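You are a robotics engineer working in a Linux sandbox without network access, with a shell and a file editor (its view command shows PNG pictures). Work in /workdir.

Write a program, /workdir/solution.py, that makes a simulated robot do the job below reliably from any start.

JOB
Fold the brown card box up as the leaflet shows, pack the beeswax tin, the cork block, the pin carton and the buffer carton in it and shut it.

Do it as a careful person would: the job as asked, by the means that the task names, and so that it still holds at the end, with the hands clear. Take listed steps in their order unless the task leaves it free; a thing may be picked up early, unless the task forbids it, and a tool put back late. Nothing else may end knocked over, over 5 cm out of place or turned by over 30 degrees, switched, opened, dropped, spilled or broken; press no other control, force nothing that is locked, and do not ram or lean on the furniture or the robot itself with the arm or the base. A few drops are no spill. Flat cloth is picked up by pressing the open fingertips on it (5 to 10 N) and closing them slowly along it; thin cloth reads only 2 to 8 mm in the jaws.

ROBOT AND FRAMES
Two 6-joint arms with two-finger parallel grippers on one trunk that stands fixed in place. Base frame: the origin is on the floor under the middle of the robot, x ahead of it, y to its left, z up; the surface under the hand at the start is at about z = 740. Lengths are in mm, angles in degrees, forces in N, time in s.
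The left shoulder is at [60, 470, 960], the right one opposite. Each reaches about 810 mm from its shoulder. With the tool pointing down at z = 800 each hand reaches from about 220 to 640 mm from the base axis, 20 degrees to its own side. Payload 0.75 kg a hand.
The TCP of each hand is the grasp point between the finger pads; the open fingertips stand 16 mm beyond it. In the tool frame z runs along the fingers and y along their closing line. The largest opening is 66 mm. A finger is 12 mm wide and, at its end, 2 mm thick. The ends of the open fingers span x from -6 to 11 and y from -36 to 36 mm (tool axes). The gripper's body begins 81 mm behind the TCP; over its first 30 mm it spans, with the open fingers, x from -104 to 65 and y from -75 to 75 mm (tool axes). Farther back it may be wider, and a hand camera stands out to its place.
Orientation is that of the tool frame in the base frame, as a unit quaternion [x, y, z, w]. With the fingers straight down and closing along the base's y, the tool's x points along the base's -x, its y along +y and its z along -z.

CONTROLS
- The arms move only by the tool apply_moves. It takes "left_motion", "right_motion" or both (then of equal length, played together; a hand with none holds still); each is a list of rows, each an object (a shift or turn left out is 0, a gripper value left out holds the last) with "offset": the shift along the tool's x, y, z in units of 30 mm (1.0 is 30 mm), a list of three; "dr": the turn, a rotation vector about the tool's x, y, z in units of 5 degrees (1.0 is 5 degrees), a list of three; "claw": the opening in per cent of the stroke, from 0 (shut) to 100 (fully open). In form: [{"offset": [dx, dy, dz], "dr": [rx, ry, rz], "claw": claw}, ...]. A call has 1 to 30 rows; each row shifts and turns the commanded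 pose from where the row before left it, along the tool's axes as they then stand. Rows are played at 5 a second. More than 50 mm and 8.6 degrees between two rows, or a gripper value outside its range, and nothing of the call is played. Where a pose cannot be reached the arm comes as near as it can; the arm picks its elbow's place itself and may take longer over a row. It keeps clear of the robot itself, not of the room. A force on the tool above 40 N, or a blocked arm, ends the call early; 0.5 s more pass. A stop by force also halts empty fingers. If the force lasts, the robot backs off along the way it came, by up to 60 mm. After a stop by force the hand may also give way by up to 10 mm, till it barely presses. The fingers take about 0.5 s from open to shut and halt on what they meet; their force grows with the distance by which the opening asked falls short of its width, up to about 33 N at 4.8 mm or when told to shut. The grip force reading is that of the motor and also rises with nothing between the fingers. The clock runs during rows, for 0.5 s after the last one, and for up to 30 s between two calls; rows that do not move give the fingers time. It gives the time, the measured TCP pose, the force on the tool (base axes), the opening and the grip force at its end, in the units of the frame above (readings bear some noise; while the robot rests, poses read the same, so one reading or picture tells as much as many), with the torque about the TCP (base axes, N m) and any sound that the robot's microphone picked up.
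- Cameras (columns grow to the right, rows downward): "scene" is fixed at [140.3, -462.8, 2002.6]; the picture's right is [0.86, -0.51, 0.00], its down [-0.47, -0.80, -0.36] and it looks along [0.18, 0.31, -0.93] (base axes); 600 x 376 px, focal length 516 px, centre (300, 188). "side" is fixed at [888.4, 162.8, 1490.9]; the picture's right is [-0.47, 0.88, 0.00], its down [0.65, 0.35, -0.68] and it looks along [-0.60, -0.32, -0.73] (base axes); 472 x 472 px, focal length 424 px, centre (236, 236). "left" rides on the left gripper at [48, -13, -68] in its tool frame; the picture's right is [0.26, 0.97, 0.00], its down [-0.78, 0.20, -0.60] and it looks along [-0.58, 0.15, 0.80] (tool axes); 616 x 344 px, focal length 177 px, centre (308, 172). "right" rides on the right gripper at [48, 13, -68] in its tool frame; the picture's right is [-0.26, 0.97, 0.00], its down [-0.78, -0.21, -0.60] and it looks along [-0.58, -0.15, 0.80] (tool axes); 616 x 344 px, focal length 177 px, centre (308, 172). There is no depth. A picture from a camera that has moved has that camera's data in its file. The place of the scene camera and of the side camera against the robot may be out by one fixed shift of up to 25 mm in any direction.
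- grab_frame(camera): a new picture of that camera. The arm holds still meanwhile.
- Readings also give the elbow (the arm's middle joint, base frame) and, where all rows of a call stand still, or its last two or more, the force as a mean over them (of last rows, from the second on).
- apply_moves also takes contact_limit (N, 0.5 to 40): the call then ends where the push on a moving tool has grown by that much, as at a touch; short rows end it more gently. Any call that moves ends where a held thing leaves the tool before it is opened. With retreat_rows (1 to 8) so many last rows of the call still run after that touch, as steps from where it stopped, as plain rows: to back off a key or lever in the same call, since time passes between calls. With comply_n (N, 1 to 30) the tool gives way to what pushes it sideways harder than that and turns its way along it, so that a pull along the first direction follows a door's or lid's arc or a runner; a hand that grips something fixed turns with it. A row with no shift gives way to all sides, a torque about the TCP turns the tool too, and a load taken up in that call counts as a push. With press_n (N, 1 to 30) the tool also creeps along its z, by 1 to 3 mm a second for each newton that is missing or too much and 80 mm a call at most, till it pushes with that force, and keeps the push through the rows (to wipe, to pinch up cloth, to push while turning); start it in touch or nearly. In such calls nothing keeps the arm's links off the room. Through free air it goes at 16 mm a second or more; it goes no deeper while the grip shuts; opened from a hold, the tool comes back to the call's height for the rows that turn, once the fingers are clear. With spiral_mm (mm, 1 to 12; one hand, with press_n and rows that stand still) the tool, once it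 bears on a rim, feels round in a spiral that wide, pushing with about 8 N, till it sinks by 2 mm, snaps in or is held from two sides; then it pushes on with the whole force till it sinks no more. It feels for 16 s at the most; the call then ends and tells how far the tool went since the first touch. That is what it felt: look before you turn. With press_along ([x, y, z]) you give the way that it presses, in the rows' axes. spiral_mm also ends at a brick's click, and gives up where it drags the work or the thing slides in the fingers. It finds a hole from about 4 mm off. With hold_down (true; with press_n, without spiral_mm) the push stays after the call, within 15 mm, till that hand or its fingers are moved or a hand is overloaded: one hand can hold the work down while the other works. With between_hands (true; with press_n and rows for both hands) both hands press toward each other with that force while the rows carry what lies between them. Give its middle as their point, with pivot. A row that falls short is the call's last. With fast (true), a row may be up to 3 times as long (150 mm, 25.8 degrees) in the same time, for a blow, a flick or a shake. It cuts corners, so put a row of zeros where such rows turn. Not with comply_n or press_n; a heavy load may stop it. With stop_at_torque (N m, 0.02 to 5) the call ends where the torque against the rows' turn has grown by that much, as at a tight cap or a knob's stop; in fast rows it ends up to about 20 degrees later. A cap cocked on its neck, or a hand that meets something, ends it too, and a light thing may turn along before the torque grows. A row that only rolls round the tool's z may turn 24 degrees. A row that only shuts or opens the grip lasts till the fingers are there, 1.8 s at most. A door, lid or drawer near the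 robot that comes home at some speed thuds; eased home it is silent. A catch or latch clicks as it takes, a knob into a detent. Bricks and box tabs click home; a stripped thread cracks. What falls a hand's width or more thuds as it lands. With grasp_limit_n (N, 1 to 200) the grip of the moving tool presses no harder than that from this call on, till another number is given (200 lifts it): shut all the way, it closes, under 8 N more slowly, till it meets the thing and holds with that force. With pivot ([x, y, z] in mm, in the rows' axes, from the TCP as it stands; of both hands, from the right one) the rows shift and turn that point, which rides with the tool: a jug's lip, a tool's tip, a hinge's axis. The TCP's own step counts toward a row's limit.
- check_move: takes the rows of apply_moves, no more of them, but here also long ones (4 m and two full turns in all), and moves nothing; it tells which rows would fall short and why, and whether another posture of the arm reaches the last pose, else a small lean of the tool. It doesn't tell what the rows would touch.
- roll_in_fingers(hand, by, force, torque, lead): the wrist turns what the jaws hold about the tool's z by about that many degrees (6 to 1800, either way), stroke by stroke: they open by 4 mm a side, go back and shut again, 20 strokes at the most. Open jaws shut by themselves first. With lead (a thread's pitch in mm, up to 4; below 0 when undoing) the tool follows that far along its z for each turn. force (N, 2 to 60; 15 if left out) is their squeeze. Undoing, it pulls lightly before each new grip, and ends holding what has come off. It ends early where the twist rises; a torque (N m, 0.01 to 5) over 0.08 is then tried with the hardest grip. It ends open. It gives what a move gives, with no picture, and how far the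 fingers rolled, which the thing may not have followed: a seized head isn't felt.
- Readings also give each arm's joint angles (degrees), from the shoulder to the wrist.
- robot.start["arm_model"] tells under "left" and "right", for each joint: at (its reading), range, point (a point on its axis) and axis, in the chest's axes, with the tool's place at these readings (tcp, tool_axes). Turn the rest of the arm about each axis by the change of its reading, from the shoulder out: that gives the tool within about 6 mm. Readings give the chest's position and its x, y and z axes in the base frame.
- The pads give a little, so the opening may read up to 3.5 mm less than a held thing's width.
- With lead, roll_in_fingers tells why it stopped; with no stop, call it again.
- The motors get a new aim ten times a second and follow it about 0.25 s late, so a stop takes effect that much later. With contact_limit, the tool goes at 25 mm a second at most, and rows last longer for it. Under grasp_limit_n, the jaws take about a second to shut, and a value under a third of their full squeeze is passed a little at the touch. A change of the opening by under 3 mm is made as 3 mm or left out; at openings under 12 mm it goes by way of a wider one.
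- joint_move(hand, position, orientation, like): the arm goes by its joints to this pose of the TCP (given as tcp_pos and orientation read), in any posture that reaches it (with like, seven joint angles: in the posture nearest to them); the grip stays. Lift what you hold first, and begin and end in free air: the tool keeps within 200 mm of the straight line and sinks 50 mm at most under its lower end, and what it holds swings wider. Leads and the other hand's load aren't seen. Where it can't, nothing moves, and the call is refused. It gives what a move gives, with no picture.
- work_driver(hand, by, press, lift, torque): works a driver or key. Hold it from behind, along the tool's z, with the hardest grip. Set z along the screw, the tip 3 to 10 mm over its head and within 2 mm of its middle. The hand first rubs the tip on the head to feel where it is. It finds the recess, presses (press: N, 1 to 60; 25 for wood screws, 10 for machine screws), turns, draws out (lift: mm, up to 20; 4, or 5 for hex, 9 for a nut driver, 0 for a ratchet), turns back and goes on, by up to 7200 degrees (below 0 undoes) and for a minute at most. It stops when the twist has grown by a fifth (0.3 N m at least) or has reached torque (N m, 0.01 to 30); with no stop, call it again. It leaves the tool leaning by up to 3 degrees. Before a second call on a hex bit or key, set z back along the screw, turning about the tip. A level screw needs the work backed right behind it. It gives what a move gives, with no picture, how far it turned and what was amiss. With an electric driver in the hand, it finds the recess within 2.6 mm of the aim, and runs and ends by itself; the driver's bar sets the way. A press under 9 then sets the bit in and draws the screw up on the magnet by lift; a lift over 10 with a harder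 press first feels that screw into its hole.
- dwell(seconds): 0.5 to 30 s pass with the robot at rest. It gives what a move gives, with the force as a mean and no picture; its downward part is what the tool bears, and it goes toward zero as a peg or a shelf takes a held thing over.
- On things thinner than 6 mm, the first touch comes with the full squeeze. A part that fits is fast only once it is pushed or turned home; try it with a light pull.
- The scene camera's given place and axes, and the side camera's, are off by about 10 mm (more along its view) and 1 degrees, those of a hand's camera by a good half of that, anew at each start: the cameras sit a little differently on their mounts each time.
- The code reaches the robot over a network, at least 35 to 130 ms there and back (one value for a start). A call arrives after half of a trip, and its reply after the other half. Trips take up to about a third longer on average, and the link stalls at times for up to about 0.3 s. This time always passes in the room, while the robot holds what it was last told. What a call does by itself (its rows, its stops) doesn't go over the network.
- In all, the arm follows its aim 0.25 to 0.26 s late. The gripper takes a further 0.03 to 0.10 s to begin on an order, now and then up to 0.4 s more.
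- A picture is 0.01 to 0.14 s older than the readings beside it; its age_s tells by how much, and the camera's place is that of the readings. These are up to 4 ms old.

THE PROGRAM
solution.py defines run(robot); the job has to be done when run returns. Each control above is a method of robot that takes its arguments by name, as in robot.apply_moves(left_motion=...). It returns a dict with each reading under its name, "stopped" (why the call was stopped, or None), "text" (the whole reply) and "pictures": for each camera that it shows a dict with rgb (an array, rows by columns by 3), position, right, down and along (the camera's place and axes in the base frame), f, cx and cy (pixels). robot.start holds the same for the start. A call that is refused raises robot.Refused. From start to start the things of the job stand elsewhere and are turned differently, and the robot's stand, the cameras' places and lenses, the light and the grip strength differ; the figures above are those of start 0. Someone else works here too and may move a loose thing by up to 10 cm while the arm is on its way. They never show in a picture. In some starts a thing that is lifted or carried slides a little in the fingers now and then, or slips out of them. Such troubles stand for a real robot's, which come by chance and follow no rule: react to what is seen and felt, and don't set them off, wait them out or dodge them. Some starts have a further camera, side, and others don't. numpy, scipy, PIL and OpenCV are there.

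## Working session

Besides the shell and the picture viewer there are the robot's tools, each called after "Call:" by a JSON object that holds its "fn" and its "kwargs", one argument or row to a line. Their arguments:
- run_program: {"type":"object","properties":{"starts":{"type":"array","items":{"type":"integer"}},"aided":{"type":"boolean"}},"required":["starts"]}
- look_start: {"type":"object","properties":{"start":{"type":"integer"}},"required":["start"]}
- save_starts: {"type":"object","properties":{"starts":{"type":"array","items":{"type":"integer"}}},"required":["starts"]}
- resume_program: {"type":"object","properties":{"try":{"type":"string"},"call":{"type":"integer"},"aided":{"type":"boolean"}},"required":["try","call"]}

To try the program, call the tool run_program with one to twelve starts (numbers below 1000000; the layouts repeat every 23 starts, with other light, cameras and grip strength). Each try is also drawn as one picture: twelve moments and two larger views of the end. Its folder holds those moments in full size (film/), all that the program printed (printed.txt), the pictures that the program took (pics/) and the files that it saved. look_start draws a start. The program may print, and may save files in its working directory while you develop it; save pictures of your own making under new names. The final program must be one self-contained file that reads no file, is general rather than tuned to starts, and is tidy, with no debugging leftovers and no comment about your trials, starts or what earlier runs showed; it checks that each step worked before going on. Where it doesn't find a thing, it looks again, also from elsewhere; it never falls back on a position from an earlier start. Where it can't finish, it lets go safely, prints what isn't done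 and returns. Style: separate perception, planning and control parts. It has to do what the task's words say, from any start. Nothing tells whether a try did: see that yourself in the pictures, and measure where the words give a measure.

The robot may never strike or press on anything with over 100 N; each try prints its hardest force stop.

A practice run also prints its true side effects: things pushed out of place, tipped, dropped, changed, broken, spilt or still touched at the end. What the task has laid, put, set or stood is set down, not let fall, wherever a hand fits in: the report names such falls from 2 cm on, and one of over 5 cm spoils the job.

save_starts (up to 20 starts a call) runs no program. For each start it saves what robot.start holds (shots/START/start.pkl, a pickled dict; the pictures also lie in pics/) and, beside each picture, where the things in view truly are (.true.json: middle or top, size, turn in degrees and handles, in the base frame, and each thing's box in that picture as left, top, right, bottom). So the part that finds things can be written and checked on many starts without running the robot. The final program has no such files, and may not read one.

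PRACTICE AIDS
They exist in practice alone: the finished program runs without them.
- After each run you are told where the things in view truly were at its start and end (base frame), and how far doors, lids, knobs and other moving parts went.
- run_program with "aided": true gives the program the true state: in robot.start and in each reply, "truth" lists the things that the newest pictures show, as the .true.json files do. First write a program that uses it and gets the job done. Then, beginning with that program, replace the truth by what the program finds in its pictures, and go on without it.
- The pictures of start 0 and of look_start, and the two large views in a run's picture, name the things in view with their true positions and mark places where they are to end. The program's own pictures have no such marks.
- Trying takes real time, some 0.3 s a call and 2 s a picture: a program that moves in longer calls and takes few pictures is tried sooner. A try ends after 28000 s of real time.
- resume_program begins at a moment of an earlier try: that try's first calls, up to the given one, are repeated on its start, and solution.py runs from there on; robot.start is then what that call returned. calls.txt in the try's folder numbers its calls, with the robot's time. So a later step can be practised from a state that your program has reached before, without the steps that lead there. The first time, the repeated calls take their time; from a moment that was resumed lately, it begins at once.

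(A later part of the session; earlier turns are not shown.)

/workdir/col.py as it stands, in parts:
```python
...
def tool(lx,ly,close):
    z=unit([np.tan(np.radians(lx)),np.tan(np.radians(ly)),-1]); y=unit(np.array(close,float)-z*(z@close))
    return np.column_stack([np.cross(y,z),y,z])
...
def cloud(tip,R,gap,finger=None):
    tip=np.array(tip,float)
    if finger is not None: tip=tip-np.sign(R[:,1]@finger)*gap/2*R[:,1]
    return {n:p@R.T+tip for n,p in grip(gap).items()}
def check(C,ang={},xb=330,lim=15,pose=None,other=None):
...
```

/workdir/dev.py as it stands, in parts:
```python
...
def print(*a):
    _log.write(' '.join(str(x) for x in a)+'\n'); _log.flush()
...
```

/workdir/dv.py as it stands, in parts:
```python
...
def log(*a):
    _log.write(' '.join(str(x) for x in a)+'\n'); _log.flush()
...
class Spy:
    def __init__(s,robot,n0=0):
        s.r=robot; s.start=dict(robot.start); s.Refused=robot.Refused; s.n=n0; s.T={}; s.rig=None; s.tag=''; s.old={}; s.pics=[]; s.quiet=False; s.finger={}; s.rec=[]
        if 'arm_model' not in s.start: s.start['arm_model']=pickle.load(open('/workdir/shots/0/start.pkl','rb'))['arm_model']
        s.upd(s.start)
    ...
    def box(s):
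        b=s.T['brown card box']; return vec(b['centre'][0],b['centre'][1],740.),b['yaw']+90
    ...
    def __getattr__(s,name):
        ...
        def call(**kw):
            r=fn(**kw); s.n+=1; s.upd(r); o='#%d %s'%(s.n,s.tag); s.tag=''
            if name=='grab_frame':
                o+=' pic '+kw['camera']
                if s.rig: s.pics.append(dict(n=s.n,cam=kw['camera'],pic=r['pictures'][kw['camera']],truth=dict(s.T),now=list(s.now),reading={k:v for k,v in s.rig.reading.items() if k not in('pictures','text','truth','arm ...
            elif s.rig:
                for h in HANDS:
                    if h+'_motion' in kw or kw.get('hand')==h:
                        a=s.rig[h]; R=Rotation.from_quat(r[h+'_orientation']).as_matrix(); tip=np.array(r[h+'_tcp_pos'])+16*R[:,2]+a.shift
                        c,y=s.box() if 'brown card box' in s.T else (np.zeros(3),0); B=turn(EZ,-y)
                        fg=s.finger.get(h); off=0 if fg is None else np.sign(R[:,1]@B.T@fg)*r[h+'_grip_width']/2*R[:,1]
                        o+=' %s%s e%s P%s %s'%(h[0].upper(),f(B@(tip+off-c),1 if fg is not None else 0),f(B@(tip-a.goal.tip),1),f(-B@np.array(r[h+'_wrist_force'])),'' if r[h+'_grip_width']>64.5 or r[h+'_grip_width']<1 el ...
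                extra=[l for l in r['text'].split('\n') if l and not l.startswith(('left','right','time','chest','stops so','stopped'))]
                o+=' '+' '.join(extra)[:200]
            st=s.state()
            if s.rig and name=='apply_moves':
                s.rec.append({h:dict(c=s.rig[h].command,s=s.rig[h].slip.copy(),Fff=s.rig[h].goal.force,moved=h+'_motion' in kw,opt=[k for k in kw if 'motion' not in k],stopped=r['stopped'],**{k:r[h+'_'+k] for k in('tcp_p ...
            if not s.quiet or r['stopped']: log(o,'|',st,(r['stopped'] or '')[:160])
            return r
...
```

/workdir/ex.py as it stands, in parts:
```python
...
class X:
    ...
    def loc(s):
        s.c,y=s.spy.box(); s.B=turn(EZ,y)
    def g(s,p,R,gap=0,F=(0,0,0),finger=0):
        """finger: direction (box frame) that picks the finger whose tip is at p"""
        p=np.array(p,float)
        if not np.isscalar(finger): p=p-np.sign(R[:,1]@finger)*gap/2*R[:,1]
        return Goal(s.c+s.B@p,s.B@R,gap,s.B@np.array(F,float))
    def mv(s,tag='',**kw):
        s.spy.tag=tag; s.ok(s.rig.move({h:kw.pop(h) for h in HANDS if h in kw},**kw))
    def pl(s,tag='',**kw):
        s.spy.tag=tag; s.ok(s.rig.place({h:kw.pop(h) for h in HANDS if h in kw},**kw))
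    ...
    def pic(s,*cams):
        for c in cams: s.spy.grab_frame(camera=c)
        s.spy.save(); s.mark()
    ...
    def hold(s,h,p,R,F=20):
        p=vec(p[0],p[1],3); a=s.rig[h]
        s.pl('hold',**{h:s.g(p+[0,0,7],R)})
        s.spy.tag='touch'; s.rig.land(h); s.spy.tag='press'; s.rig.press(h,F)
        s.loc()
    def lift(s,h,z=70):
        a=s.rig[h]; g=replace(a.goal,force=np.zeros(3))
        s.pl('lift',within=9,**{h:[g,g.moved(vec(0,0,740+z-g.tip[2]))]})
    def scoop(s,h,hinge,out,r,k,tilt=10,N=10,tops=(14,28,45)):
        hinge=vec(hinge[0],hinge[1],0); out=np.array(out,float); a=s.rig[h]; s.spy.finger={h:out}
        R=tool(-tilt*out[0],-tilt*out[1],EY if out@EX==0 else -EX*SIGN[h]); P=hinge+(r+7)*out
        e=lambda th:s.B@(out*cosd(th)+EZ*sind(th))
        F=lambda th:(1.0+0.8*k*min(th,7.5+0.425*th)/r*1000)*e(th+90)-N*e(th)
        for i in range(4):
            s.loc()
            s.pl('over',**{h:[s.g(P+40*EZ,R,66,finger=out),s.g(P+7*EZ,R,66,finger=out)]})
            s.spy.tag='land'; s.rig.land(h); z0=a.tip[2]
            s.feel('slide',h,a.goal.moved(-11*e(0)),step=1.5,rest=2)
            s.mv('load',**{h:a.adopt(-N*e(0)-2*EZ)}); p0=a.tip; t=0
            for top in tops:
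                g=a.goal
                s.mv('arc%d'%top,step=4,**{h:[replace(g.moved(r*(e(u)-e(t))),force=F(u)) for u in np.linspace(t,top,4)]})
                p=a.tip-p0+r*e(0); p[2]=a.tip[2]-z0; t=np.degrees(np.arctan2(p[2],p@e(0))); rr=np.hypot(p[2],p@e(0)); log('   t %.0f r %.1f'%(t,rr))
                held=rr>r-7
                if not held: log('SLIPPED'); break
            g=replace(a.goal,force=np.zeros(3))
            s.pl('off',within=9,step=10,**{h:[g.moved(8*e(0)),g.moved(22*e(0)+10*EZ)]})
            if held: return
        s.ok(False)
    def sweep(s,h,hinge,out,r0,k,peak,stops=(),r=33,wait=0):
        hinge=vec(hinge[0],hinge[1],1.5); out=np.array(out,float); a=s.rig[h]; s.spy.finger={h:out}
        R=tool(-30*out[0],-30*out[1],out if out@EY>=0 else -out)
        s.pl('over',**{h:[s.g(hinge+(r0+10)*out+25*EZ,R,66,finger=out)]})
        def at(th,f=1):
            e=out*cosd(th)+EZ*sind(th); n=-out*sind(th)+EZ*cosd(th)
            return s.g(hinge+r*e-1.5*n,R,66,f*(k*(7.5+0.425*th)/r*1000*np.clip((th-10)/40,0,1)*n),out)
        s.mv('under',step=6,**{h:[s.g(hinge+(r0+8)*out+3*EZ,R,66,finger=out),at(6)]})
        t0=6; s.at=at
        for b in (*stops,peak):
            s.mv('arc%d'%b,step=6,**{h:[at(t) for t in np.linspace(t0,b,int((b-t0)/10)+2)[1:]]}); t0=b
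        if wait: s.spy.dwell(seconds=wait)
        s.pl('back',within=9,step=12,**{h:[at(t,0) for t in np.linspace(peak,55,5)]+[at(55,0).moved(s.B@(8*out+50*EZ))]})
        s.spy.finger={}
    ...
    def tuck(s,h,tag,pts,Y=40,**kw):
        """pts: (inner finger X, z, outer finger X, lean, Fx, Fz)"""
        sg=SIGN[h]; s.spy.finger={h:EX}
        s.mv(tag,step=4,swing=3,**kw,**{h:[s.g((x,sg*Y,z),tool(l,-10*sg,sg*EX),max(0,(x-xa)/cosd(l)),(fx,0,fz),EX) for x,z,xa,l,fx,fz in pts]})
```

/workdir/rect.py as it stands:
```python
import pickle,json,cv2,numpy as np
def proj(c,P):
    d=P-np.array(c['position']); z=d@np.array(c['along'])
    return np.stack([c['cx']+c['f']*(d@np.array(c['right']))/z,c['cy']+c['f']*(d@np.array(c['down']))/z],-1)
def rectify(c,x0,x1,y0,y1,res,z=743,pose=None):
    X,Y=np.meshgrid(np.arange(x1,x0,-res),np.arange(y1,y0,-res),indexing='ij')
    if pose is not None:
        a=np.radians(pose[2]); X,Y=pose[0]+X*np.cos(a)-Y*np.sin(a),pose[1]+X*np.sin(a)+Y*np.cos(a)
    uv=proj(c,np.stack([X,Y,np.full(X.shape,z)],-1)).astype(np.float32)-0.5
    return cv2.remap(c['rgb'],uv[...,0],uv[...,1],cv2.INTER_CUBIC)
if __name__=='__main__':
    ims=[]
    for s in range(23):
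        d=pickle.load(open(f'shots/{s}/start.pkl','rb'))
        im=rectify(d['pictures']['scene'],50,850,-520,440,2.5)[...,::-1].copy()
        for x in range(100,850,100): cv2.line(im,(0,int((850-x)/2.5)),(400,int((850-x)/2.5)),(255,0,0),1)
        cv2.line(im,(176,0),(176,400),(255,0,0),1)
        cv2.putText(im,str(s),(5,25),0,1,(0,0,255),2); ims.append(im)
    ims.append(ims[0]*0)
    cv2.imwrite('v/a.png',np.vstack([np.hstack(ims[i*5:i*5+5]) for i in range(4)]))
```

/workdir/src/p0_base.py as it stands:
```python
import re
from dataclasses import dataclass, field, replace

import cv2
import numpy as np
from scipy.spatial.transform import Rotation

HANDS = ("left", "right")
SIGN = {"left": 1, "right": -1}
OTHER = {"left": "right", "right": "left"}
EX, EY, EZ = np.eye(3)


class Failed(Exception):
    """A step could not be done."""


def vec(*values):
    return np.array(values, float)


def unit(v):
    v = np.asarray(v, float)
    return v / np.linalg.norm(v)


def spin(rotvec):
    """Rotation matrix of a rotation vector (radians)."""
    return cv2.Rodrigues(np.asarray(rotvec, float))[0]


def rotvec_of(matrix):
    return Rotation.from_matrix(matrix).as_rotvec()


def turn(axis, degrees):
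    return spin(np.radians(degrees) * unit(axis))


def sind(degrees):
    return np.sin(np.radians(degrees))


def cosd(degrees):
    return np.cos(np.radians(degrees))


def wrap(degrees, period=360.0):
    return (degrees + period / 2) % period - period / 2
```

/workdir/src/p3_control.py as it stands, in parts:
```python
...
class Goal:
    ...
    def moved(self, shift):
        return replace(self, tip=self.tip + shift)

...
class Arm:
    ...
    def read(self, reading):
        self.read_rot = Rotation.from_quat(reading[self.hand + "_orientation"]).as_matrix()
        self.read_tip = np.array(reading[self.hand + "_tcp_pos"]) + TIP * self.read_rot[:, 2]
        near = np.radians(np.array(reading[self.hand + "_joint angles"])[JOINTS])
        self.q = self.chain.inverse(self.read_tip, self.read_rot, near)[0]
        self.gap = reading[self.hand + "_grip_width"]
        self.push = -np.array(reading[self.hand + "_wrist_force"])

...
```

Call:
{"fn": "resume_program", "kwargs": {
  "try": "028_start18",
  "call": 72,
  "aided": true
}}

```text
start 18: the program ran to its end; ended at 345 s after 45 calls; force stops 0; side effects: care box is still touched; care box front is still touched; care box inner is still touched; picture: runs/034_start18/film.png
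truly, at the start (base frame, mm): brown card box middle [319.0, -54.0, 741.0], turned -85.0 degrees; beeswax tin middle [325.0, 183.0, 758.0], turned 134.0 degrees; brown card box inside top [321.0, -54.0, 743.0], turned -85.0 degrees; cork block middle [385.0, 240.0, 758.0], turned 142.0 degrees; pin carton middle [312.0, -390.0, 758.0], turned 54.0 degrees; buffer carton middle [384.0, -433.0, 758.0], turned 65.0 degrees; brown card box left side middle [308.0, 74.0, 741.0], turned to 0.0 degrees (shut 90.0, open 0.0); brown card box left back ear middle [391.0, 80.0, 741.0], turned to 0.0 degrees (shut 90.0, open 0.0); brown card box left front ear middle [223.0, 67.0, 741.0], turned to -0.0 degrees (shut 90.0, open 0.0); finish goods board middle [360.0, 216.0, 744.0], turned 134.0 degrees; brown card box right side middle [330.0, -182.0, 741.0], turned to 0.0 degrees (shut 90.0, open 0.0); brown card box left lid wing middle [473.0, 77.0, 741.0], turned to 0.0 degrees (shut 90.0, open 0.0); brown card box back wall middle [402.0, -47.0, 741.0], turned to -0.0 degrees (shut 90.0, open 0.0); brown card box right back ear middle [412.0, -174.0, 741.0], turned to 0.0 degrees (shut 90.0, open 0.0); brown card box right front ear middle [245.0, -188.0, 741.0], turned to -0.0 degrees (shut 90.0, open 0.0); brown card box front wall middle [236.0, -61.0, 741.0], turned to -0.0 degrees (shut 90.0, open 0.0)
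truly, at the end (base frame, mm): brown card box middle [339.0, -62.0, 743.0], turned -82.0 degrees; beeswax tin middle [325.0, 183.0, 758.0], turned 134.0 degrees; brown card box inside top [341.0, -61.0, 745.0], turned -82.0 degrees; cork block middle [385.0, 240.0, 758.0], turned 142.0 degrees; pin carton middle [312.0, -390.0, 758.0], turned 54.0 degrees; buffer carton middle [384.0, -433.0, 758.0], turned 65.0 degrees; brown card box right front ear middle [293.0, -149.0, 766.0], turned to 89.5 degrees (shut 90.0, open 0.0); brown card box front wall middle [278.0, -70.0, 765.0], turned to 89.4 degrees (shut 90.0, open 0.0); brown card box inner wall middle [285.0, -69.0, 766.0], turned to 100.9 degrees (shut 90.0, open 0.0); brown card box wall top middle [281.0, -69.0, 787.0], turned to 77.9 degrees (shut 90.0, open 0.0); brown card box left side middle [323.0, 45.0, 763.0], turned to 88.7 degrees (shut 90.0, open 0.0); brown card box left back ear middle [405.0, 57.0, 763.0], turned to 0.1 degrees (shut 90.0, open 0.0); brown card box back wall middle [421.0, -49.0, 744.0], turned to 1.9 degrees (shut 90.0, open 0.0); brown card box right side middle [354.0, -167.0, 766.0], turned to 88.7 degrees (shut 90.0, open 0.0); brown card box lid middle [498.0, -38.0, 748.0], turned to 1.7 degrees (shut 90.0, open 0.0); brown card box left lid wing middle [484.0, 79.0, 746.0], turned to 0.0 degrees (shut 90.0, open 0.0)
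truly, parts that move: brown card box left side turns from 90 (shut) to 0 (open) degrees: 0 at the start, 0 to 90.2 on the way, 88.7 at the end; brown card box left back ear turns from 90 (shut) to 0 (open) degrees: 0 at the start, 0 to 0.2 on the way, 0.1 at the end; brown card box left front ear turns from 90 (shut) to 0 (open) degrees: -0 at the start, -0 to 127.1 on the way, 89.5 at the end; brown card box right side turns from 90 (shut) to 0 (open) degrees: 0 at the start, 0 to 90.2 on the way, 88.7 at the end; brown card box left lid wing turns from 90 (shut) to 0 (open) degrees: 0 at the start, 0 to 0.1 on the way, 0 at the end; brown card box back wall turns from 90 (shut) to 0 (open) degrees: -0 at the start, -0.2 to 2.9 on the way, 1.9 at the end; brown card box right back ear turns from 90 (shut) to 0 (open) degrees: 0 at the start, -0.8 to 0 on the way, -0.7 at the end; brown card box right front ear turns from 90 (shut) to 0 (open) degrees: -0 at the start, -0 to 127.1 on the way, 89.5 at the end
```

```bash
cd /workdir && ./L | cut -c1-330 | tail -n +23
```

```text
#94 over R(-135.1,-41.5,50.6) e(-0.1,-1.3,0.6) P(-1,-1,-1)   |  
#95 fw R(-65.3,-39.3,77.5) e(3.6,0.3,1.4) P(-1,-4,2)   | LS=72 RS=75 LFE=88 RFE=88 FW=86 WT=2.9 IW=2.3 
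#96 p50 R(-45.9,-39.0,72.5) e(0.6,0.6,1.9) P(3,0,-9)   | RS=74 LFE=109 RFE=115 FW=96 WT=15.0 IW=11.8 
#97 p100 R(-34.2,-38.8,58.3) e(1.2,1.0,5.3) P(6,6,-19)   | box=336,-60,741/y7/t0 LS=73 LFE=120 RFE=120 FW=97 WT=48 IW=14.4 
#98   | LS=76 RS=76 LFE=127 RFE=127 WT=60 IW=10.8 
#99 back R(-105.5,-33.1,117.1) e(1.0,0.7,1.8) P(0,-0,2)   | LFE=78 RFE=78 FW=56 WT=34 IW=1.5 
#100  pic side |  
#101  pic left |  
#102 over R(-103.2,-39.6,77.8) e(-0.9,0.4,8.3) P(-1,0,-2)   |  
#103  R(-103.8,-39.9,73.3) e(-1.4,0.1,3.8) P(-1,-0,-2)   |  
#104  R(-103.8,-39.7,71.4) e(-1.5,0.3,1.9) P(1,-0,-2)   |  
#105 a45 R(-44.2,-42.3,67.6) e(1.8,-2.3,-2.6) P(5,3,-3)   | LS=75 RS=77 LFE=102 RFE=100 FW=93 WT=40 IW=3.6 
#106 a90 R(-27.9,-45.1,51.9) e(6.4,-4.8,-0.6) P(1,4,-6) w52  | LS=85 RS=85 LFE=104 RFE=102 FW=91 WT=71 IW=11.7 BW=2.3 LID=1.9 
#107 a120 R(-34.8,-45.1,29.8) e(-3.2,-5.2,-3.8) P(-1,3,-7) w35  | LS=90 RS=90 LFE=90 RFE=90 FW=88 WT=98 IW=29 
#108  pic side |  
#109  pic left |  
#110 deep R(-33.2,-43.4,12.9) e(-0.4,-3.2,-1.3) P(7,2,-10) w31  | FW=89 IW=49 
#111 close R(-41.0,-43.2,12.0) e(3.5,-3.1,-4.3) P(0,-4,6) w22  | box=337,-60,741/y7/t0 WT=96 IW=62 BW=2.4 LID=2.0 
#112 close2 R(-47.3,-43.4,16.7) e(5.8,-4.6,-4.5) P(-3,-7,9) w15  | box=338,-60,744/y8/t2 LS=88 RS=89 WT=78 IW=91 BW=2.7 LID=4.2 
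#113  pic left | WT=77 
#114 rot R(-53.2,-42.0,16.5) e(2.7,-4.1,-5.7) P(-3,-9,11) w12  | box=339,-61,742/y8/t0 RS=88 FW=90 WT=68 IW=109 BW=2.3 LID=2.0 
#115 rot R(-52.9,-44.8,14.8) e(3.9,-7.2,-5.6) P(8,3,-0) w9 heard: click, click | box=339,-61,743/y8/t2 LS=89 RS=89 FW=91 WT=80 IW=100 BW=2.7 LID=4.0 
#116 rot R(-53.2,-42.1,19.3) e(2.7,-5.2,-5.9) P(-4,-6,10) w11  | box=339,-62,743/y8/t1 FW=89 WT=78 IW=101 BW=1.9 LID=1.7 
#117  pic left |  
```

```bash
cd /workdir && cat > t2.py <<'E'
from col import *
ang=dict(LS=90,RS=90,LFE=90,RFE=90,FW=90,WT=90,IW=90)
print('back ear')
for p,Rh in (((-20,-45,3),tool(0,20,EY)),((-20,-50,3),tool(10,22,EY)),((-15,-50,3),tool(12,25,EY))):
    H=cloud(p,Rh,0); print(p,'holder:',check(H,ang,338))
    for ph in (0,45,90,120,150):
        T=turn(EZ,-ph); print('   ',ph,check(cloud(vec(58.3,106.5,28)+T@(36*EX),T@tool(0,0,EY),3),ang,338,other=H))
print('pitch2')
hinge=vec(61.5,0,1.5)
for ps,hx in ((0,400),(20,380),(45,300),(70,285),(90,280)):
    T=turn(EY,ps); C=cloud(hinge+T@(vec(15,106.5,22)-hinge),T@tool(43,0,EY),3)
    print(ps,check(C,dict(ang,BW=ps,LBE=90,RBE=90),hx-61.5,pose=(T,hinge-T@hinge)))
print('lid hold')
T=turn(EY,45); pose=(T,hinge-T@hinge); A=dict(ang,BW=45,LBE=90,RBE=90)
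for p,Rh in (((174,-40,3),tool(0,20,EY)),((130,0,3),tool(20,-5,EY)),((135,10,3),tool(15,-15,EY))):
    H=cloud(p,Rh,0); print(p,check(H,A,228,pose=pose))
    if p[0]>170:
        for q,l in (((174,144,1),-10),((174,102,35),-30),((174,80,25),-30)): print('   ',check(cloud(q,tool(0,l,EY),66,EY),A,228,pose=pose,other=H))
    else:
        for q,l in (((259,-10,1),-10),((217,-10,35),-30),((200,-10,25),-30)): print('   ',check(cloud(q,tool(l,10,-EX),66,EX),dict(A,LW=88,RW=88),228,pose=pose,other=H))
E
python t2.py
```

```text
back ear
(-20, -45, 3) holder: f+/base 0, f+/IW 15, f-/base -1, f-/WT 13, f-/IW 12, f-/RS 14
    0 f+/LBE -0, f-/LBE 0
    45 f+/LBE 9, body/HAND 30
    90 d405/HAND 19, wrist/HAND 26
    120 f-/LS 14, d405/HAND 1, wrist/HAND 29
    150 f+/LS 14, f-/LS 2, body/HAND 18, d405/HAND 25
(-20, -50, 3) holder: f+/base -1, f+/FW 12, f+/WT 7, f+/IW 6, f+/RFE 11, f-/base -1, f-/FW 8, f-/WT 3, f-/IW 3, f-/RS 5, f-/RFE 6
    0 f+/LBE -0, f-/LBE 0
    45 f+/LBE 9
    90 
    120 f-/LS 14, d405/HAND 1
    150 f+/LS 14, f-/LS 2
(-15, -50, 3) holder: f+/base -1, f+/FW 14, f+/WT 9, f+/IW 8, f+/RFE 12, f-/base -1, f-/FW 10, f-/WT 5, f-/IW 4, f-/RS 1, f-/RFE 8
    0 f+/LBE -0, f-/LBE 0
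    45 f+/LBE 9
    90 
    120 f-/LS 14, d405/HAND 2
    150 f+/LS 14, f-/LS 2
pitch2
0 f+/WT 13, f+/IW 14, f+/LS -0, f-/FW 14, f-/WT 10, f-/IW 11, f-/LS 0, f-/LFE 14
20 f+/WT 13, f+/IW 14, f+/LS -0, f-/FW 14, f-/WT 10, f-/IW 11, f-/LS 0, f-/LFE 14
45 f+/WT 13, f+/IW 14, f+/LS -0, f-/FW 14, f-/WT 10, f-/IW 11, f-/LS 0, f-/LFE 14
70 f+/WT 13, f+/IW 14, f+/LS -0, f-/FW 14, f-/WT 10, f-/IW 11, f-/LS 0, f-/LFE 14
90 f+/WT 13, f+/IW 14, f+/LS -0, f-/FW 14, f-/WT 10, f-/IW 11, f-/LS 0, f-/LFE 14
lid hold
(174, -40, 3) f+/LID 0, f-/LID -1
    f+/LW 7, f-/LID 9
    
    f-/HAND 25
(130, 0, 3) f+/BW 15, f+/LID -1, f-/LID -1
    f+/LID 8, f-/FLAP 6, f+/HAND 21, body/HAND 0, wrist/HAND 19
    f+/HAND 1, body/HAND 1
    f+/HAND 0, body/HAND 1, d405/HAND 14, wrist/HAND 16
(135, 10, 3) f+/LID -1, f-/LID -1, body/LS 10
    f+/LID 8, f-/FLAP 6, f+/HAND 23, body/HAND 8, d405/HAND 11, wrist/HAND 5
    f+/HAND 12, body/HAND 10, d405/HAND 18, wrist/HAND 21
    f+/HAND 0, body/HAND 5, d405/HAND 0, wrist/HAND 2
```

```bash
cd /workdir && cat >> ex.py <<'E'
    def unroll(s,h):
        s.tuck(h,'rot',[(-58,19,-58,-8,4,0)],rest=2)
        s.mv('open',rest=2,**{h:replace(s.rig[h].goal,gap=30,force=np.zeros(3))}); s.spy.finger={}
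        s.lift(h,100); s.lift(OTHER[h],100)
    def backear(s,h,peak=148,r=37,z=29,wait=20):
        sg=SIGN[h]; o=OTHER[h]; root=vec(58.3,sg*106.5,0); Rh=tool(0,22*sg,EY)
        def at(ph,gap=0,up=0):
            T=turn(EZ,-sg*ph); return s.g(root+T@(r*EX)+(z+up)*EZ,T@tool(15,0,EY),gap)
        s.pl('ready',within=9,**{o:s.g((-10,-sg*48,90),Rh),h:at(0,36,60)})
        s.hold(o,(-10,-sg*48),Rh,15)
        s.pl('over',**{h:at(0,36,30)})
        s.mv('down',**{h:[at(0,36)]},step=15)
        s.mv('grip',**{h:[at(0)]},rest=3)
        s.mv('ear',**{h:[at(p) for p in np.linspace(0,peak,14)[1:]]})
        s.spy.dwell(seconds=wait)
        s.mv('back',**{h:[at(p) for p in np.linspace(peak,92,6)[1:]]})
        s.mv('open',**{h:[at(92,24)]},rest=3)
        s.pl('up',within=9,**{h:[at(92,24,60)]}); s.lift(o,90)
    def lidframe(s):
        t=s.spy.T['brown card box back wall']; y=-unit(vec(*t['axis'][:2],0)); s.B=np.column_stack([np.cross(y,EZ),y,EZ]); s.c=vec(*t['pivot'][:2],740)-61.5*s.B[:,0]
    def pitch2(s,top=92,L0=43,Xg=15,zg=22,F=7,hx=288,rest=46):
        hinge=vec(61.5,0,1.5); h0=(s.c+s.B@hinge)[0]
        def at(h,ps,gap=0,f=0,up=0,back=False):
            sg=SIGN[h]; T=turn(EY,ps); R=turn(EX,-sg*3)@tool(L0,0,EY)
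            p=vec(Xg,sg*106.5,zg)-up*R[:,2]
            dx=(hx if back else np.interp(ps,[8,50],[h0,hx]))-h0
            return s.g(hinge+T@(p-hinge),T@R,gap,-f*EZ).moved(dx*EX)
        both=lambda fn:{h:fn(h) for h in HANDS}
        s.pl('high',within=9,**both(lambda h:[s.g((0,SIGN[h]*120,130),tool(10,0,EY),36)]))
        s.pl('over',**both(lambda h:[at(h,0,36).moved(45*EZ)]))
        s.mv('down',step=15,**both(lambda h:[at(h,0,36)]))
        s.mv('grip',rest=3,**both(lambda h:[at(h,0)]))
        a=0
        for b in (20,45,65,top):
            s.mv('pitch%d'%b,swing=4,step=12,**both(lambda h:[at(h,p,0,np.interp(p,[35,70],[0,F])) for p in np.linspace(a,b,5)[1:]])); a=b
        s.pic('side'); s.spy.dwell(seconds=30)
        s.mv('return',swing=4,**both(lambda h:[at(h,p,back=True) for p in np.linspace(top,rest,10)[1:]]))
        s.mv('open',rest=2,**both(lambda h:[at(h,rest,30,back=True)]))
        s.pl('up',within=9,**both(lambda h:[at(h,rest,30,up=70,back=True)]))
E
cat > solution.py <<'E'
import sys; sys.path.insert(0,'/workdir')
from ex import *
def run(robot):
    x=X(robot,117,'034'); x.unroll('right'); x.pic('scene')
    x.backear('left'); x.pic('scene'); x.backear('right'); x.pic('scene'); x.loc()
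    x.pitch2(); x.pic('scene','side','left','right')
E
```

```text
(no output)
```

Call:
{"fn": "resume_program", "kwargs": {
  "try": "034_start18",
  "call": 117,
  "aided": true
}}

```text
start 18: the program crashed; ended at 416 s after 35 calls; force stops 0; side effects: care box right back ear is still touched; care box left side is still touched; picture: runs/035_start18/film.png
truly, at the start (base frame, mm): brown card box middle [319.0, -54.0, 741.0], turned -85.0 degrees; beeswax tin middle [325.0, 183.0, 758.0], turned 134.0 degrees; brown card box inside top [321.0, -54.0, 743.0], turned -85.0 degrees; cork block middle [385.0, 240.0, 758.0], turned 142.0 degrees; pin carton middle [312.0, -390.0, 758.0], turned 54.0 degrees; buffer carton middle [384.0, -433.0, 758.0], turned 65.0 degrees; brown card box left side middle [308.0, 74.0, 741.0], turned to 0.0 degrees (shut 90.0, open 0.0); brown card box left back ear middle [391.0, 80.0, 741.0], turned to 0.0 degrees (shut 90.0, open 0.0); brown card box left front ear middle [223.0, 67.0, 741.0], turned to -0.0 degrees (shut 90.0, open 0.0); finish goods board middle [360.0, 216.0, 744.0], turned 134.0 degrees; brown card box right side middle [330.0, -182.0, 741.0], turned to 0.0 degrees (shut 90.0, open 0.0); brown card box left lid wing middle [473.0, 77.0, 741.0], turned to 0.0 degrees (shut 90.0, open 0.0); brown card box back wall middle [402.0, -47.0, 741.0], turned to -0.0 degrees (shut 90.0, open 0.0); brown card box right back ear middle [412.0, -174.0, 741.0], turned to 0.0 degrees (shut 90.0, open 0.0); brown card box right front ear middle [245.0, -188.0, 741.0], turned to -0.0 degrees (shut 90.0, open 0.0); brown card box front wall middle [236.0, -61.0, 741.0], turned to -0.0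 degrees (shut 90.0, open 0.0)
truly, at the end (base frame, mm): brown card box middle [326.0, -78.0, 743.0], turned -69.0 degrees; beeswax tin middle [325.0, 183.0, 758.0], turned 134.0 degrees; brown card box inside top [327.0, -77.0, 744.0], turned -69.0 degrees; cork block middle [385.0, 240.0, 758.0], turned 142.0 degrees; pin carton middle [312.0, -390.0, 758.0], turned 54.0 degrees; brown card box right back ear middle [440.0, -147.0, 766.0], turned to 3.7 degrees (shut 90.0, open 0.0); brown card box left side middle [287.0, 22.0, 764.0], turned to 88.6 degrees (shut 90.0, open 0.0); brown card box left back ear middle [353.0, 21.0, 766.0], turned to 82.6 degrees (shut 90.0, open 0.0); brown card box left front ear middle [242.0, -25.0, 764.0], turned to 89.5 degrees (shut 90.0, open 0.0); brown card box right lid wing middle [521.0, -129.0, 752.0], turned to 0.0 degrees (shut 90.0, open 0.0); brown card box inner wall middle [274.0, -98.0, 765.0], turned to 99.4 degrees (shut 90.0, open 0.0); brown card box front wall middle [268.0, -100.0, 763.0], turned to 89.4 degrees (shut 90.0, open 0.0); brown card box wall top middle [270.0, -99.0, 785.0], turned to 79.5 degrees (shut 90.0, open 0.0); brown card box right side middle [364.0, -178.0, 764.0], turned to 88.1 degrees (shut 90.0, open 0.0); brown card box back wall middle [404.0, -48.0, 745.0], turned to 2.8 degrees (shut 90.0, open 0.0); brown card box lid middle [476.0, -20.0, 752.0], turned to 0.7 degrees (shut 90.0, open 0.0)
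truly, parts that move: brown card box left side turns from 90 (shut) to 0 (open) degrees: 0 at the start, 0 to 90.2 on the way, 88.6 at the end; brown card box left back ear turns from 90 (shut) to 0 (open) degrees: 0 at the start, 0 to 139 on the way, 82.6 at the end; brown card box left front ear turns from 90 (shut) to 0 (open) degrees: -0 at the start, -0 to 127.1 on the way, 89.5 at the end; brown card box right side turns from 90 (shut) to 0 (open) degrees: 0 at the start, 0 to 90.2 on the way, 88.1 at the end; brown card box left lid wing turns from 90 (shut) to 0 (open) degrees: 0 at the start, 0 to 0.1 on the way, 0 at the end; brown card box back wall turns from 90 (shut) to 0 (open) degrees: -0 at the start, -0.2 to 2.9 on the way, 2.8 at the end; brown card box right back ear turns from 90 (shut) to 0 (open) degrees: 0 at the start, -0.8 to 3.7 on the way, 3.7 at the end; brown card box right front ear turns from 90 (shut) to 0 (open) degrees: -0 at the start, -0 to 127.1 on the way, 89.5 at the end
Traceback (most recent call last):
  File "solution.py", line 5, in run
    x.backear('left'); x.pic('scene'); x.backear('right'); x.pic('scene'); x.loc()
                                       ~~~~~~~~~^^^^^^^^^
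  File "/workdir/ex.py", line 167, in backear
    s.mv('ear',**{h:[at(p) for p in np.linspace(0,peak,14)[1:]]})
    ~~~~^^^^^^^^^^^^^^^^^^^^^^^^^^^^^^^^^^^^^^^^^^^^^^^^^^^^^^^^^
  File "/workdir/ex.py", line 24, in mv
    s.spy.tag=tag; s.ok(s.rig.move({h:kw.pop(h) for h in HANDS if h in kw},**kw))
                   ~~~~^^^^^^^^^^^^^^^^^^^^^^^^^^^^^^^^^^^^^^^^^^^^^^^^^^^^^^^^^^
  File "/workdir/ex.py", line 28, in ok
    if not v: s.pic('scene','left','right'); raise Failed('stopped')
                                             ^^^^^^^^^^^^^^^^^^^^^^^
p0_base.Failed: stopped
```

```bash
cd /workdir && ./L | cut -c1-250
```

```text
#118 rot R(-53.3,-44.7,13.4) e(1.9,-4.9,-5.1) P(9,3,-0) w9  | box=340,-61,742/y9/t0 LS=89 RS=89 LFE=90 RFE=90 RBE=-0.7 FW=91 WT=80 IW=101 BW=2.7 LID=2.5 
#119 open R(-41.3,-48.0,12.5) e(3.6,-7.9,-4.7) P(1,-0,-1) w30  | box=340,-61,741/y9/t0 FW=89 WT=79 IW=100 LID=2.4 
#120 lift R(-54,-46,96) e(5.4,-6.6,-4.0) P(-0,0,1) w30  |  
#121  R(-57,-43,98) e(3.3,-3.6,-2.0) P(-0,0,2) w30  |  
#122 lift L(21,52,101) e(1.2,-1.4,0.9) P(0,1,2)   | box=340,-61,742/y9/t0 RBE=-0.6 BW=2.5 
#123  pic scene |  
#124 ready L(96,104,87) e(0.2,0.5,-1.9) P(3,-4,0) w36 R(-12,-51,89) e(-0.5,-2.0,-0.6) P(-3,-2,1)   |  
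#125 hold R(-12,-53,9) e(0.4,-4.0,-0.6) P(-0,0,-2)   |  
#126  R(-12,-51,9) e(-0.1,-2.8,-1.1) P(-0,-0,-1)   |  
#127  R(-13,-51,8) e(-1.2,-2.5,-2.3) P(0,1,-1)   |  
#128 touch R(-15,-50,1) e(-3.1,-0.6,-8.9) P(4,5,-7)   | box=340,-60,741/y9/t0 BW=2.6 
#129 press R(-15,-50,1) e(-3.0,-0.6,-0.2) P(-0,1,-16)   |  
#130 over L(95,108,58) e(0.1,1.0,-1.1) P(-0,0,-2) w36  |  
#131 down L(95,108,29) e(0.1,1.6,-0.1) P(0,1,-1) w36  | IW=99 
#132 grip L(95,110,28) e(0.8,3.6,-1.0) P(2,-5,-6) w2  | box=341,-60,741/y9/t0 WT=80 BW=2.2 
#133 ear L(35,92,26) e(9.0,4.5,-3.4) P(0,-2,4) w2  | LS=88 LBE=139 BW=2.5 
#134   | box=340,-60,741/y9/t0 BW=2.4 
#135 back L(59,79,25) e(4.5,8.4,-4.2) P(-2,-1,2) w2  | box=341,-60,741/y8/t0 LS=89 LBE=88 BW=2.7 
#136 open L(53,72,27) e(-2.2,1.3,-1.8) P(-1,2,3) w24  | LBE=84 
#137 up L(53,68,90) e(-1.4,-2.9,0.5) P(-0,1,3) w24  | LBE=83 
#138 lift R(-11,-43,92) e(2.0,6.3,2.3) P(-0,-1,2)   | box=342,-60,742/y8/t0 
#139  pic scene |  
#140 ready L(-13,50,90) e(-0.5,1.9,0.3) P(-3,5,2)  R(91,-101,87) e(-4.1,3.5,-2.1) P(3,3,-1) w37  |  
#141 hold L(-13,50,10) e(-0.5,2.0,-0.1) P(-1,1,-1)   |  
#142 touch L(-14,50,-2) e(-1.2,1.3,-11.8) P(2,-6,-6)   | box=342,-61,741/y8/t0 
#143 press L(-14,51,-2) e(-1.1,1.5,0.1) P(-2,1,-15)   |  
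#144 over R(91,-105,58) e(-3.8,1.0,-0.9) P(-0,-0,-1) w37  |  
#145  R(92,-108,55) e(-3.1,-1.9,-3.6) P(3,2,-1) w37  |  
#146  R(93,-108,56) e(-1.8,-1.7,-2.8) P(3,2,-1) w37  |  
#147 down R(96,-106,31) e(0.5,0.8,1.7) P(1,2,-2) w37  |  
#148 grip R(97,-104,31) e(2.1,2.8,1.9) P(1,-1,-2) w2  | RBE=-0 
#149 ear R(98,-101,34) e(70.4,-18.2,5.2) P(-5,-3,2) w12  | box=328,-74,743/y19/t1 RS=88 RBE=3.7 BW=2.8 stopped in row 13 (right hand): the arm was blocked; the commanded pose is now the measured one
#150  pic scene | box=326,-77,743/y21/t1 LID=0.7 
#151  pic left | box=326,-78,743/y21/t1 
#152  pic right |  
```

```bash
cd /workdir && cat > t2.py <<'E'
import pickle,cv2,numpy as np
from rect import *
ims=[]
P=pickle.load(open('runs/035_start18/pics.pkl','rb'))
for p in P:
    if p['cam']=='scene' and p['n'] in(123,150):
        im=rectify(p['pic'],150,800,-400,300,1.25)[...,::-1].copy()
        for x in range(200,800,100): cv2.line(im,(0,int((800-x)/1.25)),(20,int((800-x)/1.25)),(255,0,0),1); cv2.putText(im,str(x),(22,int((800-x)/1.25)),0,.4,(255,0,0))
        ims.append(im)
cv2.imwrite('v/a.png',np.hstack(ims))
E
python t2.py
```

```text
(no output)
```

View /workdir/v/a.png

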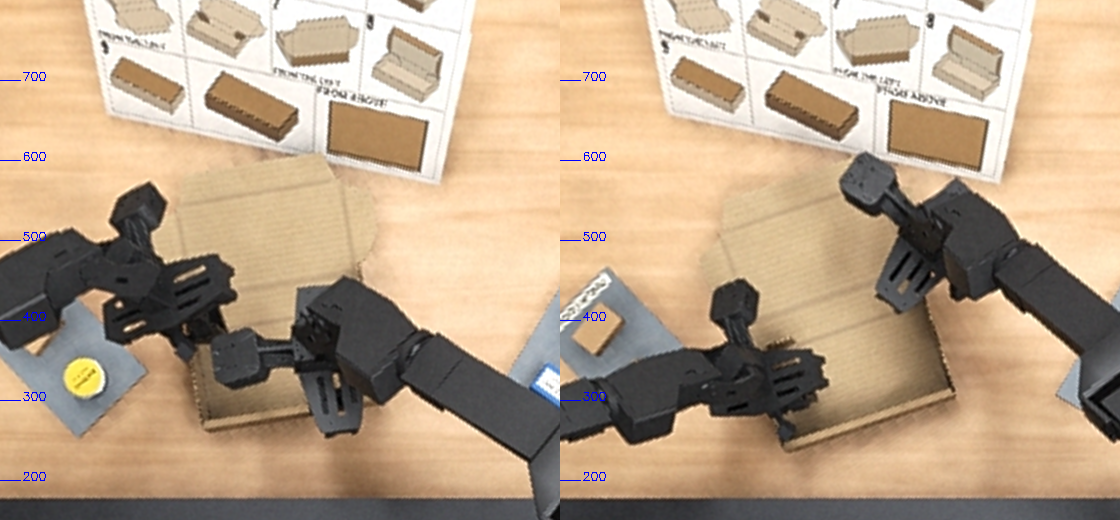

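```bash
cd /workdir && python - <<'E'
s=open('ex.py').read()
s=s.replace("        s.lift(h,100); s.lift(OTHER[h],100)\n    def backear","        s.lift(h,100); o=OTHER[h]; s.mv('drag',step=8,**{o:s.rig[o].goal.moved(vec(-28,0,0))}); s.lift(o,100); s.loc()\n    def backear")
s=s.replace("def pitch2(s,top=92,L0=43","def pitch2(s,top=92,L0=40")
open('ex.py','w').write(s)
E
```

```text
(no output)
```

Call:
{"fn": "resume_program", "kwargs": {
  "try": "034_start18",
  "call": 117,
  "aided": true
}}

```text
start 18: the program ran to its end; ended at 503 s after 56 calls; force stops 0; side effects: none; picture: runs/036_start18/film.png
truly, at the start (base frame, mm): brown card box middle [319.0, -54.0, 741.0], turned -85.0 degrees; beeswax tin middle [325.0, 183.0, 758.0], turned 134.0 degrees; brown card box inside top [321.0, -54.0, 743.0], turned -85.0 degrees; cork block middle [385.0, 240.0, 758.0], turned 142.0 degrees; pin carton middle [312.0, -390.0, 758.0], turned 54.0 degrees; buffer carton middle [384.0, -433.0, 758.0], turned 65.0 degrees; brown card box left side middle [308.0, 74.0, 741.0], turned to 0.0 degrees (shut 90.0, open 0.0); brown card box left back ear middle [391.0, 80.0, 741.0], turned to 0.0 degrees (shut 90.0, open 0.0); brown card box left front ear middle [223.0, 67.0, 741.0], turned to -0.0 degrees (shut 90.0, open 0.0); finish goods board middle [360.0, 216.0, 744.0], turned 134.0 degrees; brown card box right side middle [330.0, -182.0, 741.0], turned to 0.0 degrees (shut 90.0, open 0.0); brown card box left lid wing middle [473.0, 77.0, 741.0], turned to 0.0 degrees (shut 90.0, open 0.0); brown card box back wall middle [402.0, -47.0, 741.0], turned to -0.0 degrees (shut 90.0, open 0.0); brown card box right back ear middle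 [412.0, -174.0, 741.0], turned to 0.0 degrees (shut 90.0, open 0.0); brown card box right front ear middle [245.0, -188.0, 741.0], turned to -0.0 degrees (shut 90.0, open 0.0); brown card box front wall middle [236.0, -61.0, 741.0], turned to -0.0 degrees (shut 90.0, open 0.0)
truly, at the end (base frame, mm): brown card box middle [247.0, -60.0, 784.0], turned -83.0 degrees; beeswax tin middle [325.0, 183.0, 758.0], turned 134.0 degrees; brown card box inside top [249.0, -59.0, 784.0], turned -83.0 degrees; cork block middle [385.0, 240.0, 758.0], turned 142.0 degrees; pin carton middle [312.0, -390.0, 758.0], turned 54.0 degrees; buffer carton middle [384.0, -433.0, 758.0], turned 65.0 degrees; brown card box left side middle [248.0, 49.0, 800.0], turned to 88.3 degrees (shut 90.0, open 0.0); brown card box right side middle [275.0, -164.0, 800.0], turned to 88.4 degrees (shut 90.0, open 0.0); brown card box right front ear middle [230.0, -142.0, 840.0], turned to 89.8 degrees (shut 90.0, open 0.0); brown card box wall top middle [234.0, -61.0, 856.0], turned to 79.7 degrees (shut 90.0, open 0.0); brown card box right back ear middle [315.0, -134.0, 759.0], turned to 87.9 degrees (shut 90.0, open 0.0); brown card box left back ear middle [295.0, 30.0, 758.0], turned to 84.2 degrees (shut 90.0, open 0.0); brown card box inner wall middle [223.0, -63.0, 838.0], turned to 99.2 degrees (shut 90.0, open 0.0); brown card box front wall middle [217.0, -63.0, 842.0], turned to 89.4 degrees (shut 90.0, open 0.0); brown card box right lid wing middle [407.0, -158.0, 742.0], turned to 0.0 degrees (shut 90.0, open 0.0); brown card box back wall middle [313.0, -51.0, 742.0], turned to 43.4 degrees (shut 90.0, open 0.0)
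truly, parts that move: brown card box left side turns from 90 (shut) to 0 (open) degrees: 0 at the start, 0 to 88.7 on the way, 88.3 at the end; brown card box left back ear turns from 90 (shut) to 0 (open) degrees: 0 at the start, -0.4 to 135 on the way, 84.2 at the end; brown card box left front ear turns from 90 (shut) to 0 (open) degrees: -0 at the start, -0 to -0 on the way, -0 at the end; brown card box right side turns from 90 (shut) to 0 (open) degrees: 0 at the start, 0 to 89.7 on the way, 88.4 at the end; brown card box left lid wing turns from 90 (shut) to 0 (open) degrees: 0 at the start, 0 to 1.5 on the way, 1.4 at the end; brown card box back wall turns from 90 (shut) to 0 (open) degrees: -0 at the start, -0 to 89.3 on the way, 43.4 at the end; brown card box right back ear turns from 90 (shut) to 0 (open) degrees: 0 at the start, -1.1 to 148.5 on the way, 87.9 at the end; brown card box right front ear turns from 90 (shut) to 0 (open) degrees: -0 at the start, -0 to 90 on the way, 89.8 at the end
```

```bash
cd /workdir && ./L | cut -c1-250 | grep -v "^#[0-9]* \(hold\|touch\|press\|ready\|lift\| [LR]\)"
```

```text
#118 rot R(-53.2,-44.7,13.8) e(1.9,-4.9,-4.6) P(9,3,0) w9  | box=340,-61,742/y9/t0 LS=89 RS=89 LFE=90 RFE=90 RBE=-0.7 FW=91 WT=80 IW=101 BW=2.7 LID=2.6 
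#119 open R(-43.3,-48.2,11.6) e(1.5,-8.0,-5.5) P(1,1,-0) w30  | box=340,-61,741/y9/t0 FW=89 IW=99 BW=2.6 LID=2.4 
#121 drag L(21,54,-0) e(16.8,6.1,0.2) P(-5,5,-9)   | box=328,-53,741/y10/t0 BW=0 LID=-0 
#123  pic scene |  
#130 over L(95,107,58) e(0.1,0.8,-1.1) P(0,-0,-2) w36  |  
#131 down L(95,107,29) e(-0.5,0.8,-0.4) P(-1,-0,-1) w36  |  
#132 grip L(95,110,27) e(-0.1,3.2,-1.7) P(2,-5,-6) w2  |  
#133 ear L(37,91,25) e(11.4,4.7,-3.6) P(-1,-0,4) w2  | box=325,-53,741/y9/t0 LS=88 LBE=135 
#134   |  
#135 back L(60,79,24) e(6.7,8.8,-4.6) P(-2,-0,4) w2  | box=326,-53,741/y8/t0 LS=89 LBE=87 
#136 open L(54,71,29) e(0.1,0.1,0.3) P(-1,2,2) w24  | LBE=82 
#137 up L(53,69,90) e(-0.2,-2.0,1.2) P(0,1,2) w24  | LBE=80 
#139  pic scene |  
#144 over R(92,-105,58) e(-3.5,1.4,-0.8) P(0,-0,-1) w37  |  
#147 down R(97,-106,31) e(2.0,0.5,2.5) P(1,-0,-1) w37  |  
#148 grip R(98,-105,31) e(1.4,1.6,2.1) P(1,-1,-1) w2  | box=327,-54,741/y8/t0 RBE=-1.1 
#149 ear R(25,-85,29) e(-1.7,1.9,-0.1) P(6,2,2) w2  | box=328,-54,741/y8/t0 RS=88 RBE=149 
#150   | box=329,-53,741/y9/t0 RS=89 
#151 back R(55,-66,30) e(-1.8,3.5,1.1) P(-3,-3,3) w2  | box=328,-54,741/y8/t0 RS=90 RBE=94 
#152 open R(59,-69,32) e(2.3,0.4,3.3) P(-4,-2,2) w24  | RBE=89 
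#153 up R(60,-68,94) e(2.7,1.1,5.3) P(-1,-0,2) w24  |  
#155  pic scene |  
#156 high L(0,120,131) e(0.1,0.2,0.8) P(0,0,2) w36 R(2,-120,131) e(2.0,0.3,1.4) P(-3,-2,2) w36  |  
#157 over L(15,108,65) e(0.1,1.5,-1.9) P(0,0,-1) w36 R(10,-107,65) e(-4.9,-0.4,-1.5) P(1,0,-2) w36  |  
#159 down L(16,105,22) e(1.2,-1.5,-0.1) P(1,-2,-2) w36 R(13,-105,23) e(-2.0,1.4,1.5) P(1,2,-2) w36  |  
#160 grip L(16,104,22) e(0.9,-4.0,-0.5) P(0,0,-0) w2 R(10,-103,22) e(-1.6,2.0,0.4) P(1,2,-1) w2  | box=330,-56,745/y9/t2 LS=88 RS=88 
#161 pitch20 L(18,109,38) e(-1.7,-2.4,1.7) P(-0,1,2) w2 R(21,-102,39) e(1.6,-0.3,2.6) P(-1,-1,2) w2  | box=305,-59,767/y8/t19 BW=11.9 
#162 pitch45 L(17,112,49) e(-1.7,-2.5,0.5) P(1,-2,-5) w2 R(28,-104,47) e(4.7,-6.4,-1.7) P(0,1,-0) w2  | box=262,-60,787/y7/t42 LBE=83 RBE=88 BW=40 
#163 pitch65 L(17,113,55) e(-4.2,-2.9,3.0) P(4,-6,-14) w2 R(25,-106,45) e(3.5,-9.3,-7.2) P(1,2,-1) w2  | box=267,-59,797/y8/t61 LBE=87 BW=62 
#164 pitch92 L(15,114,56) e(-1.8,-3.1,9.2) P(4,-7,-22) w2 R(18,-106,38) e(1.1,-9.5,-9.6) P(4,2,-7) w2  | box=295,-56,803/y8/t88 RS=89 LBE=89 RBE=89 BW=88 LW=1.5 
#165  pic side | LW=1.4 
#166   | box=297,-56,803/y8/t89 RS=88 RBE=90 BW=89 
#167 return L(17,112,48) e(-4.8,-1.8,-0.9) P(-1,6,2) w2 R(28,-105,47) e(2.2,-5.8,-1.7) P(-3,-4,2) w2  | box=248,-59,787/y7/t44 RBE=88 BW=44 
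#168 open L(17,113,48) e(-5.5,-1.6,-0.9) P(1,-1,1) w30 R(29,-104,48) e(2.0,-5.8,-1.6) P(-2,-3,2) w30  | box=247,-60,784/y7/t43 BW=43 
#169 up L(29,117,119) e(-1.5,-0.2,0.1) P(-0,1,3) w30 R(38,-108,118) e(4.3,-7.0,-1.0) P(-0,-0,2) w30  |  
#170  pic scene | LBE=84 
#171  pic side |  
#172  pic left |  
#173  pic right |  
```

```bash
cd /workdir && python - <<'E'
s=open('ex.py').read()
s=s.replace("        s.c,y=s.spy.box(); s.B=turn(EZ,y)\n","        if getattr(s.spy,'onlid',0): return s.lidframe()\n        s.c,y=s.spy.box(); s.B=turn(EZ,y)\n")
s=s.replace("s.c=vec(*t['pivot'][:2],740)-61.5*s.B[:,0]","s.c=vec(*t['pivot'][:2],740)-61.5*s.B[:,0]; s.spy.frame=s.c,np.degrees(np.arctan2(s.B[1,0],s.B[0,0]))")
s=s.replace("def scoop(s,h,hinge,out,r,k,tilt=10,N=10,tops=(14,28,45)):","def scoop(s,h,hinge,out,r,k,tilt=10,N=10,tops=(14,28,45),ly=0):")
s=s.replace("R=tool(-tilt*out[0],-tilt*out[1],EY if out@EX==0 else -EX*SIGN[h])","R=tool(-tilt*out[0],-tilt*out[1]+ly,EY if out@EX==0 else -EX*SIGN[h])")
s=s.replace("def sweep(s,h,hinge,out,r0,k,peak,stops=(),r=33,wait=0):","def sweep(s,h,hinge,out,r0,k,peak,stops=(),r=33,wait=0,tilt=30,ly=0):")
s=s.replace("R=tool(-30*out[0],-30*out[1],out if out@EY>=0 else -out)","R=tool(-tilt*out[0],-tilt*out[1]+ly,EY if out@EX==0 else -EX*SIGN[h])")
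s+='''    def wing(s,h,peak=140):
        sg=SIGN[h]; o=OTHER[h]; Rh=tool(0,20*sg,EY)
        s.pl('ready',within=9,**{o:s.g((174,-sg*45,80),Rh),h:s.g((174,sg*150,80),tool(0,-12*sg,EY),66,finger=sg*EY)})
        s.hold(o,(174,-sg*45),Rh,23)
        s.scoop(h,(174,sg*102),sg*EY,35,0.0055)
        s.sweep(h,(174,sg*102),sg*EY,35,0.0055,peak,r=26,wait=30,stops=(90,))
        s.lift(o)
    def flap(s,h,peak=130):
        sg=SIGN[h]; o=OTHER[h]; Rh=tool(10,22*sg,EY)
        s.pl('ready',within=9,**{o:s.g((160,-sg*50,80),Rh),h:s.g((255,sg*40,80),tool(-10,-10*sg,-sg*EX),66,finger=EX)})
        s.hold(o,(160,-sg*50),Rh,23)
        s.scoop(h,(217.5,sg*30),EX,35,0.0065,ly=-10*sg)
        s.sweep(h,(217.5,sg*30),EX,35,0.0065,peak,r=26,wait=30,stops=(90,),tilt=22,ly=-12*sg)
        s.lift(o)
'''
open('ex.py','w').write(s)
s=open('dv.py').read()
s=s.replace("c,y=s.box() if 'brown card box' in s.T else (np.zeros(3),0)","c,y=s.frame if s.onlid else s.box() if 'brown card box' in s.T else (np.zeros(3),0)")
s=s.replace("s.finger={}; s.rec=[]","s.finger={}; s.rec=[]; s.onlid=0")
open('dv.py','w').write(s)
E
cat > solution.py <<'E'
import sys; sys.path.insert(0,'/workdir')
from ex import *
def run(robot):
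    x=X(robot,173,'036'); x.spy.onlid=1; x.loc(); log(x.c,x.spy.frame)
    x.flap('right'); x.pic('scene'); x.wing('left'); x.pic('scene'); x.wing('right'); x.pic('scene','side','left','right')
E
```

```text
(no output)
```

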